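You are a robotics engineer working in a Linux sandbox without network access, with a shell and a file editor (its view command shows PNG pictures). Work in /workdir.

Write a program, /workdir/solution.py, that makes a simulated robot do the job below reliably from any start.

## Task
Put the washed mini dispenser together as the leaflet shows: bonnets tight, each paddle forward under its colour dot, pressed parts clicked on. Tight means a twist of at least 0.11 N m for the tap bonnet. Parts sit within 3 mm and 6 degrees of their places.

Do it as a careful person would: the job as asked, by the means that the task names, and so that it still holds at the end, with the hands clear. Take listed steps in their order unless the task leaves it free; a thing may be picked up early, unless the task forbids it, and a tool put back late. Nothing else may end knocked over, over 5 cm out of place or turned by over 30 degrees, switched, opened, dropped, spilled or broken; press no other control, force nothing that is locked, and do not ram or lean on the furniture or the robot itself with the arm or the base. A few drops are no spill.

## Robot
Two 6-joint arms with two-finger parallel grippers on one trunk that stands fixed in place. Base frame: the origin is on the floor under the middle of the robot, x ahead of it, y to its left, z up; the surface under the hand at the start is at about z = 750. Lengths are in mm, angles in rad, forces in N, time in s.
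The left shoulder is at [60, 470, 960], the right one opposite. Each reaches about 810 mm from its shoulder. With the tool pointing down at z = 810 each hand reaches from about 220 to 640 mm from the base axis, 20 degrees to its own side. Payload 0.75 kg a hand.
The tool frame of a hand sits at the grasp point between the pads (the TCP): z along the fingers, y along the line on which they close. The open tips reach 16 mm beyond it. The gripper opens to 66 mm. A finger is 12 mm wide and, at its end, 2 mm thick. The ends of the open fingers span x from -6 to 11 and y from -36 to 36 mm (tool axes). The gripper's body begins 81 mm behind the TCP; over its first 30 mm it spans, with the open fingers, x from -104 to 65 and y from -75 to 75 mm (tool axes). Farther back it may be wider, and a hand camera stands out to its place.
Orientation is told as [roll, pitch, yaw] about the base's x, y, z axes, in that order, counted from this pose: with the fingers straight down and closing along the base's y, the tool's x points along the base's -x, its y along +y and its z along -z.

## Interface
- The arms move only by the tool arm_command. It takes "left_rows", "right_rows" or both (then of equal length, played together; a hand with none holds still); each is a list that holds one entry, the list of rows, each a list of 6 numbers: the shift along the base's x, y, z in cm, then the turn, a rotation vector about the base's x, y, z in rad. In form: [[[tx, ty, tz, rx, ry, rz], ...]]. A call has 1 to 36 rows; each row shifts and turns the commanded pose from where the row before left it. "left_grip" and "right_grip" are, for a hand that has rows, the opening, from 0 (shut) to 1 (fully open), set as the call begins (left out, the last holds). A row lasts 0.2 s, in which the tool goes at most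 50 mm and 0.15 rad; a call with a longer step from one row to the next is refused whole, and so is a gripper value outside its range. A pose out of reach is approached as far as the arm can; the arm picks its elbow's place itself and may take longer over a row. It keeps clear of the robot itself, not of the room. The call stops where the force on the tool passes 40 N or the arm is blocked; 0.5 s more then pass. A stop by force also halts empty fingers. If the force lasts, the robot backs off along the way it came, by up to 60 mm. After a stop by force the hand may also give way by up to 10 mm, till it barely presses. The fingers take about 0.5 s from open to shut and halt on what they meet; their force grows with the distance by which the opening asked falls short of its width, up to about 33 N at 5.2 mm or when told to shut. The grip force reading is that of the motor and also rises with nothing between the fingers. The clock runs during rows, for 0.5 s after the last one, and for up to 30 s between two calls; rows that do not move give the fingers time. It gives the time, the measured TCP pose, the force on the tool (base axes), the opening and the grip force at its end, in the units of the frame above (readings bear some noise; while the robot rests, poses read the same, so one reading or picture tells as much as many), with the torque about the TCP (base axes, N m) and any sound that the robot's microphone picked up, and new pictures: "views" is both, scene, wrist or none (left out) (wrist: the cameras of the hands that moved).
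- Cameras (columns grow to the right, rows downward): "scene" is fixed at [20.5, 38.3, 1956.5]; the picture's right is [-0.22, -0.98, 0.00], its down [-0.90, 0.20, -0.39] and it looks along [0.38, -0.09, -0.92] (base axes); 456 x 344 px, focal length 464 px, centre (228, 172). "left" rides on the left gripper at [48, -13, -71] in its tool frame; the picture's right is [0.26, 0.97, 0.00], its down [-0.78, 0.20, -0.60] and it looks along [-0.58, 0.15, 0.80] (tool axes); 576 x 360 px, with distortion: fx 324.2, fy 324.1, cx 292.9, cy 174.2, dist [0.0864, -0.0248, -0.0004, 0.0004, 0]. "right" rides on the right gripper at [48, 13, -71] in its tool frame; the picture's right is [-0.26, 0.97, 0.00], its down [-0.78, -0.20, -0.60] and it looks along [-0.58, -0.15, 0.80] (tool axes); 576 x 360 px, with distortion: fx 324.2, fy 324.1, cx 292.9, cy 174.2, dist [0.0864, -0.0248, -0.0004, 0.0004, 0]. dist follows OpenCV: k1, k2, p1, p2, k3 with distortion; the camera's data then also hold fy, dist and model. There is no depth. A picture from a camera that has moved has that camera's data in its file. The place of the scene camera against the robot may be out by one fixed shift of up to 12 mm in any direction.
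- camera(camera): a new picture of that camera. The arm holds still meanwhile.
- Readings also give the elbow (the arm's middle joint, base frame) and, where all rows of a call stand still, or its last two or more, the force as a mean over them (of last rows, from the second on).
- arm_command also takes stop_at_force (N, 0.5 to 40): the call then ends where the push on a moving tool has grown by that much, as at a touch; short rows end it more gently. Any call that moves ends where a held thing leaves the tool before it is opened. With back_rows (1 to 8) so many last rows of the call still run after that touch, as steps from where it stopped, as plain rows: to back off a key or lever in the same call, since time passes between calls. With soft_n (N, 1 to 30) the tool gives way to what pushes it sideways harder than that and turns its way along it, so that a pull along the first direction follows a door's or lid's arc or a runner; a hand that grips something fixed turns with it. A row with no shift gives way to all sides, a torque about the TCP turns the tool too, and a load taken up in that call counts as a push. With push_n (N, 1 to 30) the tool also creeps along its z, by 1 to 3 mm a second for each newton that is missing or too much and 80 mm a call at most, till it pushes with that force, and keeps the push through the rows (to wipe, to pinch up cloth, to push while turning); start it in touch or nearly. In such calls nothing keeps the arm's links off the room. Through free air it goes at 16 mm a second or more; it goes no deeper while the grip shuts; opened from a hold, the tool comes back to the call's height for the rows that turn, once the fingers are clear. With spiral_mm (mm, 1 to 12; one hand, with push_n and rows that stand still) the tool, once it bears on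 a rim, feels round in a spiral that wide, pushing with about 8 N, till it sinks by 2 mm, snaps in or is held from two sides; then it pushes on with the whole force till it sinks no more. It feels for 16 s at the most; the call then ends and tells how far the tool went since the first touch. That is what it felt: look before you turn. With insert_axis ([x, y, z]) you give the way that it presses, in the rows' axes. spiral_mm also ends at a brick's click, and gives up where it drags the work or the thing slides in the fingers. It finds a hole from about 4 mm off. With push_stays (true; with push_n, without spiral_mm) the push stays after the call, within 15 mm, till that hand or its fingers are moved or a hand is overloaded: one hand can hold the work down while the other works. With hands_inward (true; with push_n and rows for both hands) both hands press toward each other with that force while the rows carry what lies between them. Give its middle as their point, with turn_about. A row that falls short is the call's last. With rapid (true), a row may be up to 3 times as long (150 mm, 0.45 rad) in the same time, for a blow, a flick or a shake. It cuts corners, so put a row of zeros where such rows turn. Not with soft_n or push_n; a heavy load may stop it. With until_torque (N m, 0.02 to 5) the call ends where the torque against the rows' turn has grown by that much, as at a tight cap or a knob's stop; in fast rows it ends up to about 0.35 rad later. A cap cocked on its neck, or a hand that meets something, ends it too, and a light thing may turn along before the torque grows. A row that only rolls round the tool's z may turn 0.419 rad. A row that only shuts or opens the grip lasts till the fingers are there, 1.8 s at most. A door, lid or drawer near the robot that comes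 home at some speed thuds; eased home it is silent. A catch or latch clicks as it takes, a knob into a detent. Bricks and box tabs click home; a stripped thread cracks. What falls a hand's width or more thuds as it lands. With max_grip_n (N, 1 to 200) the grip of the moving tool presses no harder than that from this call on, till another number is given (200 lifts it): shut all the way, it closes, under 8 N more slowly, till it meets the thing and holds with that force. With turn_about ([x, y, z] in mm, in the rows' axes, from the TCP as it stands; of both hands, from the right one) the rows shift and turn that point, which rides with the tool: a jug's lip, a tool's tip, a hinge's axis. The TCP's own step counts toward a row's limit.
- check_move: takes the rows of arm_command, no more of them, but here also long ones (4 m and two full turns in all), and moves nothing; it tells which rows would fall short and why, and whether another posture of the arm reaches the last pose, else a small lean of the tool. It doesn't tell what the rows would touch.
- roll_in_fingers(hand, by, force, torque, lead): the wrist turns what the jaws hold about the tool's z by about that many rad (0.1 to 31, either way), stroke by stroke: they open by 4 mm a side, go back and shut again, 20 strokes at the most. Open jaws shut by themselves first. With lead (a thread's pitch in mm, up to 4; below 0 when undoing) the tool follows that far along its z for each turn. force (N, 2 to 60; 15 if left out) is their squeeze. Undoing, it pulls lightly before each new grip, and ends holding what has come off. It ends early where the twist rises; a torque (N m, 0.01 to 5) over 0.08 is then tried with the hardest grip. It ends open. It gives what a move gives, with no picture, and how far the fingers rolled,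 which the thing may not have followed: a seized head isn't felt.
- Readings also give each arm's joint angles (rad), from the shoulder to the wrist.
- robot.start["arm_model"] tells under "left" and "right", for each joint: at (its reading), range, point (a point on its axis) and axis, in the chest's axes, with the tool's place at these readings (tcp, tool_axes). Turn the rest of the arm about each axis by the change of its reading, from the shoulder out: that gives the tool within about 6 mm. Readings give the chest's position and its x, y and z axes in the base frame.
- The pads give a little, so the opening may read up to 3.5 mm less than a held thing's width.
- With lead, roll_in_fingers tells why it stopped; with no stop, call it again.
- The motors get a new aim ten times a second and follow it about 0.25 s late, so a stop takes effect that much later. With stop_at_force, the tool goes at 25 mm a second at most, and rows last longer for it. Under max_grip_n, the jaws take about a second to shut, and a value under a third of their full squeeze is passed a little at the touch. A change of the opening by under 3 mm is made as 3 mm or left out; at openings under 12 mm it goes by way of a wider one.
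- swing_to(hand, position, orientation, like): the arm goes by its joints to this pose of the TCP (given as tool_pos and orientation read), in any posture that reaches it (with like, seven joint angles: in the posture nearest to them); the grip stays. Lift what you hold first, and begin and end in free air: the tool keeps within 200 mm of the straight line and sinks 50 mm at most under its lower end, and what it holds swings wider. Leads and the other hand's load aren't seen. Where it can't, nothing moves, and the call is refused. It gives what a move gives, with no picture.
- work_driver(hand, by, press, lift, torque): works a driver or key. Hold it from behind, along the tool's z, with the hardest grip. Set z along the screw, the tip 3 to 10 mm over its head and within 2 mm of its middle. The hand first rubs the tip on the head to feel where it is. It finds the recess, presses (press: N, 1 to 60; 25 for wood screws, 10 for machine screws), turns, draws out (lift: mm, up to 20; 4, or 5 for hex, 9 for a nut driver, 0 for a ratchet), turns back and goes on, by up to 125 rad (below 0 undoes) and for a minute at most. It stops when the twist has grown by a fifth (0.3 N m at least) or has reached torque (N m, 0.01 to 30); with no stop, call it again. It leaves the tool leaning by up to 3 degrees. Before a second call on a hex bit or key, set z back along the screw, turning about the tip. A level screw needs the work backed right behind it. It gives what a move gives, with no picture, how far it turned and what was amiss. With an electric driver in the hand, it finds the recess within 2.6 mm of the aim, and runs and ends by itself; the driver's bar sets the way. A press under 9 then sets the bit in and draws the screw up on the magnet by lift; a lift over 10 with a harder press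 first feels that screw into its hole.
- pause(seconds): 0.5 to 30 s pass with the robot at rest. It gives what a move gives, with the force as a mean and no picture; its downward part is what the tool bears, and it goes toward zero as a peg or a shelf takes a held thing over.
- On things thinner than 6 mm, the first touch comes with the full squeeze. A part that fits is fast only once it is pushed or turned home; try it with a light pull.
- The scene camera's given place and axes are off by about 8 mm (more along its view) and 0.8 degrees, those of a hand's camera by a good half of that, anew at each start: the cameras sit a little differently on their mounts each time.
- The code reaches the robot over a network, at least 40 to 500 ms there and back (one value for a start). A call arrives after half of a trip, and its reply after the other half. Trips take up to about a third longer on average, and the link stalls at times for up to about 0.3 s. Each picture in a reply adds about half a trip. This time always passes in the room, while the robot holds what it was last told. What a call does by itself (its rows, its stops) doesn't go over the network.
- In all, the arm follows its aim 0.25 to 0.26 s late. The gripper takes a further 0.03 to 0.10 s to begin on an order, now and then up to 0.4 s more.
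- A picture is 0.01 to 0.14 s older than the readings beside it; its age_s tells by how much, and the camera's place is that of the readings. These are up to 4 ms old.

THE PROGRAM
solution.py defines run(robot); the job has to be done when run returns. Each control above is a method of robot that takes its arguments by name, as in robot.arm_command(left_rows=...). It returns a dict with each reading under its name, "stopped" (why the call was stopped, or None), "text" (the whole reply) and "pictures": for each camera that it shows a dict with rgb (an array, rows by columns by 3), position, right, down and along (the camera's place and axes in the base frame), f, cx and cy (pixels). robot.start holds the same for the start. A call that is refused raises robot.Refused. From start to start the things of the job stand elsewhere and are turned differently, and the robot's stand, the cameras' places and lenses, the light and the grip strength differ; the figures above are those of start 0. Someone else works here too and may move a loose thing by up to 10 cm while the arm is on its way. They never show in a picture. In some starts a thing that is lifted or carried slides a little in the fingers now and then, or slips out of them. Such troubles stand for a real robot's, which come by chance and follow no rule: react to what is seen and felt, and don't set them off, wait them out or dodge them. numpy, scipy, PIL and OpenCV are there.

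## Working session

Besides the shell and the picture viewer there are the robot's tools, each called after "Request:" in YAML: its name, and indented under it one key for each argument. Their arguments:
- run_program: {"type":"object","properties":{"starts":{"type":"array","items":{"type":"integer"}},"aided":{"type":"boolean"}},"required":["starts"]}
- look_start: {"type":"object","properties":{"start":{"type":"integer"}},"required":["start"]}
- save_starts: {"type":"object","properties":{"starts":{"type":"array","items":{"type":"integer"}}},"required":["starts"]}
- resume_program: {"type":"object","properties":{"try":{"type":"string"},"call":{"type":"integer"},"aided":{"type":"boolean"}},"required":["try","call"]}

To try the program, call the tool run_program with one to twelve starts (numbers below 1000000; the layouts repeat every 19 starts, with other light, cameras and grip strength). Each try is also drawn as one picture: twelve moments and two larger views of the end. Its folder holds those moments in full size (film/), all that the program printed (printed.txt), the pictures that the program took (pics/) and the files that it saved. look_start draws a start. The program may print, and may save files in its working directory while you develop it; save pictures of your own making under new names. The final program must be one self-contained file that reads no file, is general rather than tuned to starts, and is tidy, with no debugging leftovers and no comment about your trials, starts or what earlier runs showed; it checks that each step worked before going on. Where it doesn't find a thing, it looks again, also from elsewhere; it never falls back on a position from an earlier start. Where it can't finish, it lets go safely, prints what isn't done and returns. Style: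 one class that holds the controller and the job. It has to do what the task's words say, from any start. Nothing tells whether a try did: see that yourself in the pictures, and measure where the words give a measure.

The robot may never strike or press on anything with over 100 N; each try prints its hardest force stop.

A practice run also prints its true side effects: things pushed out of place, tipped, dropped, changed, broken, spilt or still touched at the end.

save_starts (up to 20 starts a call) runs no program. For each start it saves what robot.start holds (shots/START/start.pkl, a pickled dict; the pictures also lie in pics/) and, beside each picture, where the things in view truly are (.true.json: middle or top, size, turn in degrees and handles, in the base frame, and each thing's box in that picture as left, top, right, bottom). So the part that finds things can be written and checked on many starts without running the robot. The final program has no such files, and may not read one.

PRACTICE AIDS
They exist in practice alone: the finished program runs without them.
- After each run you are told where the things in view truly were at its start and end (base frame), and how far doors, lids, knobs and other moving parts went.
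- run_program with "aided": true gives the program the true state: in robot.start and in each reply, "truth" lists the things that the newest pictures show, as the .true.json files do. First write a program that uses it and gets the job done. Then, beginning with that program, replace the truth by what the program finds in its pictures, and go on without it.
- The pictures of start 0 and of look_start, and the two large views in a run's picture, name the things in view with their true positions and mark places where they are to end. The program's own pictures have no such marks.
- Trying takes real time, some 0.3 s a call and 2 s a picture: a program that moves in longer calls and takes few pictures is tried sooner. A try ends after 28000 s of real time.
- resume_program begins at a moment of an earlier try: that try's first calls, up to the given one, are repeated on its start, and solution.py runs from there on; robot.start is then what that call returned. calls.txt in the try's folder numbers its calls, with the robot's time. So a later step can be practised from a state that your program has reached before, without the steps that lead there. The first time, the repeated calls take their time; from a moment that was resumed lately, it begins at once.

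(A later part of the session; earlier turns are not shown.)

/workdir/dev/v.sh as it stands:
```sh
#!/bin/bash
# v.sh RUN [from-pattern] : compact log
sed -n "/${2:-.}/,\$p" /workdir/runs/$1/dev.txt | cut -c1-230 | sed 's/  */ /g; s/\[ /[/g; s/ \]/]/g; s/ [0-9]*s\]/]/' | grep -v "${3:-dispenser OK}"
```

Request:
run_program:
  starts: [0,3,6]
  aided: true

```text
start 0: the program ran to its end; ended at 538 s after 227 calls; force stops 0; side effects: none; picture: runs/021_start0/film.png
truly, at the start (base frame, mm): mini dispenser middle [501.0, -90.0, 870.0], turned -90.0 degrees; bottle collar middle [400.0, 160.0, 778.0], turned -90.0 degrees; tap plunger middle [343.0, -273.0, 780.0], turned -90.0 degrees; tap spring middle [343.0, -323.0, 763.0], turned -90.0 degrees; tap plunger middle [405.0, -273.0, 780.0], turned -90.0 degrees; tap spring middle [405.0, -323.0, 763.0], turned -90.0 degrees; drip pan middle [563.0, -385.0, 766.0], turned -90.0 degrees; drip grille middle [477.0, -385.0, 769.0], turned -90.0 degrees; tank baffle middle [534.0, 372.0, 770.0], turned 73.0 degrees; bottle spike middle [395.0, 295.0, 773.0], turned -90.0 degrees; air filter middle [505.0, 285.0, 764.0], turned -90.0 degrees; tap bonnet middle [343.0, -379.0, 767.0], turned -90.0 degrees; red paddle middle [375.0, -437.0, 764.0], turned -90.0 degrees; tap bonnet middle [405.0, -379.0, 767.0], turned -90.0 degrees; blue paddle middle [375.0, -497.0, 764.0], turned -90.0 degrees; parts tray middle [455.0, 205.0, 756.0], turned -90.0 degrees
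truly, at the end (base frame, mm): mini dispenser middle [496.0, -94.0, 870.0], turned -90.0 degrees; bottle collar middle [305.0, -9.0, 774.0], turned -95.0 degrees; tap plunger middle [343.0, -273.0, 780.0], turned -90.0 degrees; tap spring middle [343.0, -323.0, 763.0], turned -90.0 degrees; tap plunger middle [405.0, -273.0, 780.0], turned -90.0 degrees; drip pan middle [563.0, -385.0, 766.0], turned -90.0 degrees; drip grille middle [477.0, -385.0, 769.0], turned -90.0 degrees; tank baffle middle [536.0, -94.0, 918.0], turned 52.0 degrees; bottle spike middle [395.0, 295.0, 773.0], turned -90.0 degrees; air filter middle [505.0, 285.0, 764.0], turned -90.0 degrees; tap bonnet middle [343.0, -379.0, 767.0], turned -90.0 degrees; red paddle middle [375.0, -437.0, 764.0], turned -90.0 degrees; tap bonnet middle [405.0, -379.0, 767.0], turned -90.0 degrees; blue paddle middle [375.0, -497.0, 764.0], turned -90.0 degrees; parts tray middle [455.0, 205.0, 756.0], turned -90.0 degrees; parts tray middle [455.0, -385.0, 756.0], turned -90.0 degrees
truly, parts that move: red hot water paddle turns from 0 (shut) to 20 (open) degrees: -0 at the start, -0 to -0 on the way, -0 at the end; blue cold water paddle turns from 0 (shut) to 20 (open) degrees: -0 at the start, -0 to -0 on the way, -0 at the end
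calls 227 pics 55 real 731

start 3: the program ran to its end; ended at 837 s after 330 calls; force stops 8, the hardest at 44 N; side effects: none; picture: runs/021_start3/film.png
truly, at the start (base frame, mm): mini dispenser middle [466.0, -3.0, 870.0], turned -94.0 degrees; bottle collar middle [350.0, 260.0, 778.0], turned -90.0 degrees; tap plunger middle [293.0, -173.0, 780.0], turned -90.0 degrees; tap spring middle [293.0, -223.0, 763.0], turned -90.0 degrees; tap plunger middle [355.0, -173.0, 780.0], turned -90.0 degrees; tap spring middle [355.0, -223.0, 763.0], turned -90.0 degrees; drip pan middle [513.0, -285.0, 766.0], turned -90.0 degrees; drip grille middle [427.0, -285.0, 769.0], turned -90.0 degrees; tank baffle middle [510.0, 465.0, 770.0], turned 167.0 degrees; bottle spike middle [345.0, 395.0, 773.0], turned -90.0 degrees; air filter middle [401.0, 386.0, 764.0], turned -128.0 degrees; tap bonnet middle [293.0, -279.0, 767.0], turned -90.0 degrees; red paddle middle [325.0, -337.0, 764.0], turned -90.0 degrees; tap bonnet middle [355.0, -279.0, 767.0], turned -90.0 degrees; blue paddle middle [325.0, -397.0, 764.0], turned -90.0 degrees; parts tray middle [405.0, -285.0, 756.0], turned -90.0 degrees
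truly, at the end (base frame, mm): mini dispenser middle [466.0, -3.0, 870.0], turned -94.0 degrees; bottle collar middle [508.0, -5.0, 964.0], turned 153.0 degrees; tap plunger middle [293.0, -173.0, 780.0], turned -90.0 degrees; tap spring middle [293.0, -223.0, 763.0], turned -90.0 degrees; tap plunger middle [355.0, -173.0, 780.0], turned -90.0 degrees; tap spring middle [355.0, -223.0, 763.0], turned -90.0 degrees; drip pan middle [513.0, -285.0, 766.0], turned -90.0 degrees; drip grille middle [427.0, -285.0, 769.0], turned -90.0 degrees; bottle spike middle [345.0, 395.0, 773.0], turned -90.0 degrees; air filter middle [401.0, 386.0, 764.0], turned -128.0 degrees; tap bonnet middle [293.0, -279.0, 767.0], turned -90.0 degrees; red paddle middle [325.0, -337.0, 764.0], turned -90.0 degrees; tap bonnet middle [355.0, -279.0, 767.0], turned -90.0 degrees; blue paddle middle [325.0, -397.0, 764.0], turned -90.0 degrees; parts tray middle [405.0, 305.0, 756.0], turned -90.0 degrees; parts tray middle [405.0, -285.0, 756.0], turned -90.0 degrees
truly, parts that move: red hot water paddle turns from 0 (shut) to 20 (open) degrees: -0 at the start, -0 to -0 on the way, -0 at the end; blue cold water paddle turns from 0 (shut) to 20 (open) degrees: -0 at the start, -0 to -0 on the way, -0 at the end
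calls 330 pics 68 real 1320

start 6: the program ran to its end; ended at 426 s after 168 calls; force stops 0; side effects: none; picture: runs/021_start6/film.png
truly, at the start (base frame, mm): mini dispenser middle [600.0, -40.0, 870.0], turned -90.0 degrees; bottle collar middle [500.0, 210.0, 778.0], turned -90.0 degrees; tap plunger middle [444.0, -228.0, 780.0], turned -87.0 degrees; tap spring middle [447.0, -278.0, 763.0], turned -87.0 degrees; tap plunger middle [506.0, -224.0, 780.0], turned -87.0 degrees; tap spring middle [557.0, -242.0, 763.0], turned 171.0 degrees; drip pan middle [670.0, -327.0, 766.0], turned -87.0 degrees; drip grille middle [584.0, -332.0, 769.0], turned -87.0 degrees; tank baffle middle [640.0, 200.0, 771.0], turned -90.0 degrees; bottle spike middle [495.0, 345.0, 773.0], turned -90.0 degrees; air filter middle [605.0, 335.0, 764.0], turned -90.0 degrees; tap bonnet middle [450.0, -334.0, 767.0], turned -87.0 degrees; red paddle middle [486.0, -390.0, 764.0], turned -87.0 degrees; tap bonnet middle [512.0, -330.0, 767.0], turned -87.0 degrees; blue paddle middle [489.0, -449.0, 764.0], turned -87.0 degrees; parts tray middle [555.0, 255.0, 756.0], turned -90.0 degrees
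truly, at the end (base frame, mm): mini dispenser middle [541.0, -71.0, 870.0], turned -92.0 degrees; bottle collar middle [500.0, 210.0, 778.0], turned -90.0 degrees; tap plunger middle [444.0, -228.0, 780.0], turned -87.0 degrees; tap spring middle [447.0, -278.0, 763.0], turned -87.0 degrees; tap plunger middle [506.0, -224.0, 780.0], turned -87.0 degrees; tap spring middle [557.0, -242.0, 763.0], turned 171.0 degrees; drip pan middle [670.0, -327.0, 766.0], turned -87.0 degrees; drip grille middle [584.0, -332.0, 769.0], turned -87.0 degrees; tank baffle middle [388.0, 58.0, 767.0], turned 55.0 degrees; bottle spike middle [495.0, 345.0, 773.0], turned -90.0 degrees; air filter middle [605.0, 335.0, 764.0], turned -90.0 degrees; tap bonnet middle [450.0, -334.0, 767.0], turned -87.0 degrees; red paddle middle [486.0, -390.0, 764.0], turned -87.0 degrees; tap bonnet middle [512.0, -330.0, 767.0], turned -87.0 degrees; blue paddle middle [489.0, -449.0, 764.0], turned -87.0 degrees; parts tray middle [562.0, -333.0, 756.0], turned -87.0 degrees
truly, parts that move: blue cold water paddle turns from 0 (shut) to 20 (open) degrees: -0 at the start, -0 to -0 on the way, -0 at the end; red hot water paddle turns from 0 (shut) to 20 (open) degrees: -0 at the start, -0 to -0 on the way, -0 at the end
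calls 168 pics 43 real 512
```

```bash
cd /workdir && dev/v.sh 021_start0 "CHECKPOINT near" | head -230
```

```text
[31] CHECKPOINT near 31
[31] STEP 0 baffle
[31] plan right baffle None
[31] plan left baffle lean 0 here 3.9 there 4.0 q [-1.11 0.86 1.13 0.02 1.14 -0.03]
[31] plan right baffle None
[31] route 680.858743419944 [20. 20.]
[33] pic 16 left baffle OK share 0.84 n 237 surprise 1.5 step [-0.87 0.08 0.97 -0.25 0.07 -0.]
[37] at grasp [-0.75 -0.74 0.49 -0.77 0.45 0.38]
[38] width 16.8 32.8
[40] pic 17 left baffle OK share 0.79 n 194 surprise 1.5 step [0.55 -0.16 0.72 1.07 0.35 0.56]
[40] spin merit 3.8592597555297563
[40] route 669.9218712739553 [20. 19.67]
[42] set F [-4.9 9.9 2.3] w 16.6 q3 1.12 lag [1. 16. 2. -2. -5. 4.] part [-0.33 1.49 1.11 0.31 -0.22 -0.06] Tz -0.01 <[306.0, -7.0, 772.0] yaw 26.0 tilt 2 z [752.0, 792.0]> 
[43] set F [-4.5 12.6 6.1] w 16.6 q3 1.12 lag [0. 27. 4. -0. -2. 1.] part [0.51 -0.51 -2.18 -0.06 -0.38 -0.04] Tz -0.05 <[307.0, -9.0, 769.0] yaw 27.0 tilt 2 z [749.0, 788.0]> 
[47] pic 18 left baffle OK share 0.82 n 238 surprise 0.8 step [-0.81 -1.71 -0.1 -0.08 0.19 0.11]
[47] route 1033.769627541368 [20. 20.]
[48] plan right baffle lean 21 here 2.7 there 2.1 q [0.67 0.72 0.88 -0.01 1.21 0.21]
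[48] route 868.7448210455657 [20. 20.]
[50] pic 19 right baffle OK share 0.78 n 236 surprise 1.1 step [0.18 -0.29 -0.51 -0.27 -0.01 -0.1]
[53] at grasp [-0.31 0.19 0.56 -0.06 0.13 0.07]
[54] width 16.6 33.2
[56] pic 20 right baffle OK share 0.80 n 201 surprise 0.9 step [0.16 -0.2 0.68 -0.14 -0.15 0.08]
[56] spin merit 2.1379805663232845
[56] route 739.4956218020835 [20. 13.33]
[58] pic 21 right baffle OK share 0.75 n 196 surprise 0.4 step [0. 0.02 0.02 0.07 -0.08 -0.06]
[58] seen F [0.5 0.8 1.8] w 16.6 q3 0.86 lag [-0. 20. -0. -0. 6. 1.] part [-0.39 0.63 38.42 -1.56 -1.23 0.12] Tz -0.01 <[540.0, -90.0, 958.0] yaw 53.0 tilt 2 z [938.0, 977.0]> 
[61] pic 22 right baffle OK share 0.79 n 200 surprise 0.5 step [-0.03 -0. -0.07 0.01 0.06 0.01]
[61] seen F [2.3 1.5 4.1] w 16.6 q3 0.89 lag [0. 24. -1. -0. 4. -3.] part [0.15 -0.2 20.83 -0.66 -0.76 0.11] Tz 0.01 <[541.0, -90.0, 940.0] yaw 53.0 tilt 1 z [922.0, 958.0]> 
[62] settled F [-7.6 -7.4 -0.9] w 16.6 q3 0.89 lag [-0. 20. -1. 0. 2. 0.] part [0.32 -0.05 16.68 -0.46 -0.6 0.11] Tz -0.03 <[541.0, -90.0, 935.0] yaw 53.0 tilt 1 z [917.0, 954.0]> 
[63] lower 8 0 F [-9.8 -8. -1.8] w 16.6 q3 0.89 lag [0. 18. -0. 0. -0. 0.] part [-0.3 -0.51 5.62 0.34 0.02 0.11] Tz 0.02 <[541.0, -90.0, 925.0] yaw 53.0 tilt 1 z [907.0, 944.0]> 
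[67] pic 23 right baffle OK share 0.86 n 228 surprise 3.0 step [-0.61 -6.62 5.13 1.83 -0.1 0.19]
[67] let go [0.47 0.1 -0.05 1.69 0.72 0.13] <[541.0, -90.0, 919.0] yaw 53.0 tilt 0 z [902.0, 937.0]>
[67] tool merit 4.401327463627782 [0.65 0.66 1. 0.04 1.07 0.05] 25.000000000000004
[67] route 104.89975120226075 [17.49 3.37]
[70] press 6 [-0.09 0.6 2.4] F [-3.5 -3.2 11.2] w 0.0 q3 0.99 lag [-1. 41. 9. -0. 5. -0.] Tz 0.01 
[71] press 13 [0.14 0.29 2.41] F [-2.4 -2.1 17.9] w 0.0 q3 0.99 lag [0. 60. 17. -3. 7. 0.] Tz -0.02 
[72] >> heard: snap
[72] press 18 [-0.2 0.03 1.02] F [2.1 0.8 24.4] w 0.0 q3 0.99 lag [0. 71. 23. 0. 8. 0.] Tz 0.05 
[75] pic 24 right baffle OK share 0.92 n 209 surprise 2.2 step [-0.08 -1.2 2.01 -0.27 0.06 0.02]
[75] misfit baffle [1.51 0.74 -2.01 1.45 0.56 0.13] <[541.0, -90.0, 918.0] yaw 53.0 tilt 0 z [900.0, 935.0]> <[501.0, -90.0, 870.0] yaw -90.0 tilt 0 z [750.0, 989.0]>
[75] plan right baffle lean 15 here -0.1 there -0.0 q [0.64 0.85 0.62 0.08 1.44 -0.1]
[75] route 247.40504147156085 [13.62 13.6]
[77] pic 25 right baffle OK share 0.87 n 243 surprise 2.3 step [0.25 0.68 -1.11 -0.05 0.03 0.02]
[80] at grasp [0.68 0.16 -0.26 -0.26 -0.14 0.3]
[81] width 16.6 33.2
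[83] pic 26 right baffle OK share 0.76 n 207 surprise 1.3 step [-0.51 -0.21 -0.44 -2.58 -0.11 -0.01]
[83] spin merit -0.586654724519449
[83] route 52.4390044959305 [0.87 13.29]
[84] >> heard: pop
[85] pic 27 right dispenser NO share 1.00 n 42 surprise 7.7 step [-1.43 -3.67 -4.48 0.4 -0.12 0.03]
[85] pic 27 right baffle OK share 0.77 n 204 surprise 3.1 step [0.23 0.33 0.87 0.07 0.03 0.02]
[85] seen F [9.1 7.1 -0.4] w 16.6 q3 0.54 lag [-3. -10. -20. 0. 10. -5.] part [-1.18 0.11 29.06 -0.91 -0.96 -0.06] Tz 0.01 <[539.0, -91.0, 949.0] yaw 53.0 tilt 1 z [930.0, 968.0]> 
[88] pic 28 right baffle OK share 0.73 n 205 surprise 0.9 step [0. -0.1 0.2 -0.3 0.01 0.04]
[88] seen F [-6.5 -5.7 -0.6] w 16.6 q3 0.54 lag [-0. 23. -5. -2. -4. -0.] part [-1.55 2.23 19.1 -0.28 -0.49 0.02] Tz 0.01 <[538.0, -91.0, 938.0] yaw 53.0 tilt 0 z [920.0, 956.0]> 
[93] settled F [-4.3 -3.2 -2.] w 16.6 q3 0.57 lag [-0. 9. -1. -2. -5. -2.] part [-1.26 0.01 12.3 0.16 -0.5 -0.12] Tz -0.03 <[538.0, -93.0, 932.0] yaw 52.0 tilt 1 z [913.0, 950.0]> 
[94] lower 8 0 F [-16.8 -11.8 -1.] w 16.6 q3 0.57 lag [0. 26. -0. -5. -5. 0.] part [-1.05 0.1 9.89 0.26 -0.42 -0.12] Tz -0.04 <[538.0, -93.0, 930.0] yaw 52.0 tilt 4 z [908.0, 951.0]> 
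[95] lower 8 0.0 F [-18.6 -14.3 0.4] w 16.6 q3 0.56 lag [0. 21. 10. -5. -13. 0.] part [-1.03 0.06 9.89 0.36 -0.34 -0.11] Tz 0.0 <[538.0, -93.0, 930.0] yaw 52.0 tilt 4 z [908.0, 951.0]> 
[96] lower 8 2.5 F [-16.3 -10.7 -3.1] w 16.6 q3 0.58 lag [0. 31. -16. -3. 9. -0.] part [-1.17 -0.72 2.73 0.61 -0.01 -0.15] Tz -0.02 <[537.0, -93.0, 923.0] yaw 52.0 tilt 6 z [899.0, 947.0]> 
[100] pic 29 right baffle OK share 0.86 n 265 surprise 1.2 step [0.14 -2.15 1.39 1.53 -0.31 -0.19]
[100] let go [-1.31 -0.1 0.29 1.24 0.95 -0.01] <[536.0, -94.0, 919.0] yaw 52.0 tilt 0 z [902.0, 937.0]>
[100] tool merit 4.504972821981409 [0.69 0.66 1.01 -0.1 1.09 0.39] 25.000000000000004
[100] route 320.8574933460518 [3.36 3.52]
[103] press 6 [-0.19 0.92 2.52] F [0. 0.3 13.6] w 0.0 q3 1.02 lag [0. 42. 6. -0. 5. -0.] Tz -0.03 
[104] press 13 [0.87 0.45 2.02] F [6.6 5.9 23.5] w 0.0 q3 1.02 lag [0. 60. 14. 5. 13. -0.] Tz 0.02 
[105] >> heard: snap
[105] press 18 [-0.21 0.01 1.27] F [-2. -1.4 21.6] w 0.0 q3 1.03 lag [0. 73. 18. 4. 16. 4.] Tz 0.03 
[108] pic 30 right baffle OK share 0.87 n 195 surprise 2.2 step [-0.22 -0.68 1.79 0.17 0.25 0.62]
[108] misfit baffle [0.38 0.18 -1.19 1.62 0.26 0.] <[536.0, -94.0, 918.0] yaw 52.0 tilt 0 z [900.0, 935.0]> <[496.0, -94.0, 870.0] yaw -90.0 tilt 0 z [750.0, 989.0]>
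[108] CHECKPOINT done 0 baffle 108
[108] STEP 1 collar
[108] plan right collar None
[108] plan left collar lean 0 here 4.0 there 4.0 q [-1.11 0.88 1.13 0.02 1.11 -0.03]
[108] plan right collar None
[108] route 776.8752360653062 [15.33 20.]
[109] route 742.3795402551549 [20. 20.]
[111] pic 31 left collar OK share 0.87 n 231 surprise 1.1 step [0.08 0.41 0.71 -0.22 -0.04 -0.]
[114] at grasp [0.15 -0.72 0.66 0.1 0.21 -0.04]
[115] width 18.7 33.1
[117] pic 32 left collar OK share 0.86 n 69 surprise 0.8 step [0.07 -0.51 0.31 -0.08 -0.43 0.51]
[117] spin merit 3.96494530756826
[117] route 379.4547558088814 [20. 20.]
[119] set F [0.2 0.6 2.6] w 18.7 q3 1.14 lag [0. 20. 2. 5. -3. 1.] part [-0.74 -0.18 3.21 -0.14 -0.07 0.05] Tz 0.05 <[306.0, -9.0, 778.0] yaw -106.0 tilt 0 z [754.0, 803.0]> 
[120] set F [-2.3 5.7 8.1] w 18.7 q3 1.14 lag [0. 33. -5. 5. 6. 2.] part [-0.37 -0.91 -1.41 -0.5 -0.25 0.17] Tz 0.12 <[306.0, -10.0, 774.0] yaw -106.0 tilt 0 z [750.0, 798.0]> 
[124] pic 33 left collar OK share 0.81 n 213 surprise 0.7 step [0.31 1.29 -0.37 -0.59 0.19 0.16]
[124] route 1019.8955438399606 [19.77 20.]
[125] plan right collar lean 25 here 2.4 there 3.0 q [0.63 0.63 1. 0.11 1.1 -0.12]
[125] route 937.852715493666 [20. 17.88]
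[127] pic 34 right collar OK share 0.87 n 251 surprise 1.6 step [0.17 -0.47 0.53 0.34 0.04 0.16]
[131] at grasp [0.82 -0.31 0.82 0.07 -0.04 0.34]
[132] width 18.7 33.2
[134] pic 35 right collar OK share 0.70 n 199 surprise 0.8 step [0.04 -0.39 0.48 -0.2 -0.38 0.28]
[134] spin merit 3.151892890846284
[134] route 641.2481524584666 [20. 19.87]
[136] pic 36 right dispenser NO None
[136] pic 36 right collar NO share 0.66 n 198 surprise 0.4 step [-0.01 -0.04 -0.07 -0. -0.07 0.01]
[136] pic 36 right collar NO share 0.66 n 200 surprise 0.1 step [-0. -0.03 -0.08 -0. -0.02 -0.03]
[136] pic 36 right collar NO share 0.68 n 198 surprise 0.1 step [-0.01 -0.05 -0.07 -0.03 -0.33 0.14]
[137] spin merit 2.4651357966039864
[137] route 669.9245226418807 [20. 20.]
[139] set F [-0.8 -0.3 2.8] w 18.7 q3 1.54 lag [-6. 20. 0. 2. -1. -6.] part [-1.17 0.81 4.28 0.26 -0.13 -0.53] Tz -0.06 <[305.0, -8.0, 779.0] yaw -95.0 tilt 0 z [755.0, 804.0]> 
[140] set F [-1.8 -1.2 7.6] w 18.7 q3 1.54 lag [-8. 29. -0. 4. -4. -3.] part [-1.82 0.89 -1.13 0.27 0.01 -0.3] Tz -0.14 <[304.0, -8.0, 774.0] yaw -95.0 tilt 0 z [750.0, 799.0]> 
[144] pic 37 right collar OK share 0.87 n 225 surprise 0.3 step [-0.21 -0.51 -0.11 -0.31 0.06 0.02]
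[144] plan right collar lean 25 here 2.4 there 3.0 q [0.63 0.63 1. 0.11 1.1 -0.12]
[144] route 12.61397441439944 [13.23 17.95]
[146] pic 38 right collar OK share 0.87 n 246 surprise 2.1 step [0.32 -0.6 -0.36 0.06 0.02 0.03]
[150] at grasp [0.96 0.29 -0.1 0.05 -0.16 0.65]
[151] width 18.7 33.0
[153] pic 39 right collar NO share 0.66 n 201 surprise 0.9 step [-0.06 -0.67 -0.07 0.12 1.06 -0.53]
[153] pic 39 right collar NO share 0.67 n 201 surprise 0.6 step [-0.06 -0.67 -0.07 0.09 0.84 -0.4]
[153] pic 39 right collar NO share 0.69 n 195 surprise 0.4 step [-0.08 -0.67 -0.04 -0.15 -1.02 0.63]
[153] spin merit 2.4639364577182725
[153] route 16.04187536821983 [20. 20.]
[155] set F [-0.7 -1.5 2.4] w 18.7 q3 1.55 lag [-7. 22. -1. 2. -6. -2.] part [-1.71 -0.08 4.67 0.15 -0.07 -0.48] Tz -0.1 <[304.0, -9.0, 779.0] yaw -95.0 tilt 0 z [754.0, 803.0]> 
[156] set F [-3.6 -4.7 10.7] w 18.7 q3 1.54 lag [-5. 29. 3. -1. -8. 7.] part [-0.91 0.31 -0.68 0.22 0.19 -0.09] Tz -0.11 <[305.0, -9.0, 774.0] yaw -94.0 tilt 0 z [750.0, 798.0]> 
[160] pic 40 right collar OK share 0.88 n 210 surprise 0.4 step [-0.15 -0.82 -0.14 -0.23 0.02 -0.05]
[160] plan right collar lean 25 here 2.4 there 3.0 q [0.63 0.63 1. 0.11 1.1 -0.12]
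[160] route 15.138782248289957 [13.9 17.92]
[162] pic 41 right collar OK share 0.86 n 253 surprise 3.0 step [0.87 0.77 -0.07 -0.07 0.06 0.06]
[165] at grasp [-0.08 0.33 -0.63 0.44 0.21 0.1]
[166] width 18.7 33.4
[168] pic 42 right collar OK share 0.71 n 199 surprise 0.8 step [0.26 0.06 0.64 -0.03 0.24 0.1]
[168] spin merit 3.1786541798165575
[168] route 644.4306474313555 [20. 20.]
[170] pic 43 right dispenser NO None
[170] pic 43 right collar NO share 0.65 n 199 surprise 0.3 step [-0.02 -0.02 -0.02 -0.03 -0.09 0.03]
[170] pic 43 right collar NO share 0.67 n 201 surprise 0.3 step [-0.04 -0.07 -0.06 0.05 0.23 -0.18]
[170] pic 43 right collar NO share 0.66 n 201 surprise 0.2 step [-0.05 -0.07 -0.07 0.07 0.37 -0.26]
[171] spin merit 2.4522529811189573
[171] route 659.8242605590922 [19.57 20.]
[173] set F [-1.1 -2.3 1.7] w 18.7 q3 1.54 lag [-3. 20. -0. 1. -0. -3.] part [-0.38 0.21 3.78 0.19 -0.05 -0.08] Tz -0.04 <[305.0, -9.0, 778.0] yaw -95.0 tilt 0 z [754.0, 803.0]> 
[174] set F [-2.2 -1.8 7.5] w 18.7 q3 1.54 lag [-6. 30. -0. 6. -3. -4.] part [-0.73 0.68 -0.55 0.31 0. 0.14] Tz -0.14 <[305.0, -8.0, 774.0] yaw -94.0 tilt 0 z [750.0, 798.0]> 
[178] pic 44 right collar OK share 0.87 n 208 surprise 0.7 step [0.65 -0.58 -0.67 -0.3 0.06 0.02]
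[178] plan right collar lean 25 here 2.4 there 3.0 q [0.63 0.63 1. 0.11 1.1 -0.12]
[178] route 14.279232192669753 [17.39 17.9]
[180] pic 45 right collar OK share 0.87 n 243 surprise 3.5 step [-0.71 -0.52 0.62 0.06 -0.05 -0.05]
[183] at grasp [-0.23 0.22 -0.11 0.19 0.35 -0.04]
[184] width 18.7 32.6
[186] pic 46 right collar NO share 0.70 n 194 surprise 1.1 step [0.36 0.86 0.43 -0.01 0.69 -0.27]
[186] pic 46 right collar NO share 0.68 n 191 surprise 1.0 step [0.37 0.87 0.45 -0.28 -1.38 0.86]
[186] pic 46 right collar NO share 0.69 n 195 surprise 0.5 step [0.35 0.86 0.45 0.07 1.34 -0.63]
[186] spin merit 2.4439894652415206
[186] route 14.738843231554103 [20. 19.95]
[188] set F [-1.4 -4. 2.7] w 18.7 q3 1.54 lag [-6. 20. -0. 0. -5. -5.] part [-1.59 0.01 3.86 0.04 -0.13 -0.5] Tz -0.07 <[305.0, -9.0, 779.0] yaw -95.0 tilt 0 z [755.0, 803.0]> 
[189] set F [-1. 0.4 6.6] w 18.7 q3 1.54 lag [-5. 27. 2. 8. -1. -5.] part [-0.3 1.45 -1.29 0.46 -0.12 -0.26] Tz -0.14 <[306.0, -7.0, 774.0] yaw -95.0 tilt 0 z [749.0, 799.0]> 
[193] pic 47 right collar OK share 0.90 n 224 surprise 0.4 step [0.24 0.49 0.34 -0.28 0.03 -0.]
[193] plan right collar lean 25 here 2.4 there 3.0 q [0.63 0.63 1. 0.11 1.1 -0.12]
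[193] route 11.883500922034115 [14.86 17.98]
[195] pic 48 right collar OK share 0.88 n 247 surprise 0.7 step [0.17 0.12 -0.18 0.02 0. 0.]
[199] at grasp [0.17 -0.34 -0.93 0.01 -0.02 0.5]
[200] width 18.7 33.2
[202] pic 49 right collar OK share 0.71 n 199 surprise 1.3 step [0.19 -0.18 0.99 -0.04 0.34 -0.19]
[202] spin merit 3.167930952415342
[202] route 641.9147298728122 [20. 19.92]
[204] pic 50 right dispenser NO None
[204] pic 50 right collar NO share 0.67 n 200 surprise 0.4 step [-0.03 -0.03 -0.01 -0.03 -0.1 0.03]
[204] pic 50 right collar NO share 0.68 n 201 surprise 0.4 step [-0.03 -0.02 0.01 -0.06 -0.27 0.13]
[204] pic 50 right collar NO share 0.68 n 200 surprise 0.1 step [-0.05 -0.04 -0. -0.03 -0.13 0.03]
[205] spin merit 2.4606656119195773
[205] route 667.7556936325843 [17.63 20.]
[207] set F [-1.6 -2.9 2.1] w 18.7 q3 1.54 lag [-4. 19. -0. 2. -7. -7.] part [-0.78 -1.09 3.39 -0.06 -0.13 -0.64] Tz -0.1 <[305.0, -9.0, 778.0] yaw -95.0 tilt 0 z [754.0, 803.0]> 
[208] set F [-1.9 -0.9 8.8] w 18.7 q3 1.54 lag [-7. 29. 1. 6. -0. -5.] part [-1.03 1.81 -0.56 0.61 -0.1 -0.26] Tz -0.14 <[304.0, -7.0, 774.0] yaw -95.0 tilt 0 z [749.0, 799.0]> 
[212] pic 51 right collar OK share 0.86 n 215 surprise 0.6 step [-0.74 -0.64 -0.31 -0.25 0.01 -0.05]
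[212] plan right collar lean 25 here 2.4 there 3.0 q [0.63 0.63 1. 0.11 1.1 -0.12]
[212] route 11.759999130762301 [15.09 17.88]
[214] pic 52 right collar OK share 0.89 n 252 surprise 1.8 step [0.14 -0.48 0.29 0. 0.01 -0.02]
[217] at grasp [0.59 0.6 1.24 -0.03 0.31 -0.19]
[218] width 18.7 32.9
[220] pic 53 right collar NO share 0.69 n 191 surprise 0.6 step [0.15 0. 0.29 0.01 0.71 -0.24]
[220] pic 53 right collar NO share 0.68 n 193 surprise 0.3 step [0.15 0. 0.3 -0.03 0.43 -0.1]
[220] pic 53 right collar NO share 0.58 n 192 surprise 0.4 step [0.18 0.11 0.26 0.23 0.95 -0.37]
[220] spin merit 2.43198977332804
[220] route 15.441490097363413 [20. 19.98]
[222] set F [-4.7 -8.5 2.7] w 18.7 q3 1.55 lag [-4. 16. 2. -2. -13. -2.] part [-1.11 -2.32 2.3 -0.41 -0. -0.35] Tz -0.08 <[305.0, -11.0, 777.0] yaw -95.0 tilt 1 z [752.0, 802.0]> 
[223] set F [-3.1 -5.9 8.9] w 18.7 q3 1.55 lag [-6. 28. 2. 7. -10. -3.] part [-0.6 -0.31 -0.86 0.04 -0.04 0.] Tz -0.14 <[306.0, -9.0, 774.0] yaw -95.0 tilt 0 z [750.0, 799.0]> 
[227] pic 54 right collar OK share 0.87 n 215 surprise 0.8 step [-0.51 0.39 1.1 -0.31 0.02 -0.01]
[227] FAILED 1
```

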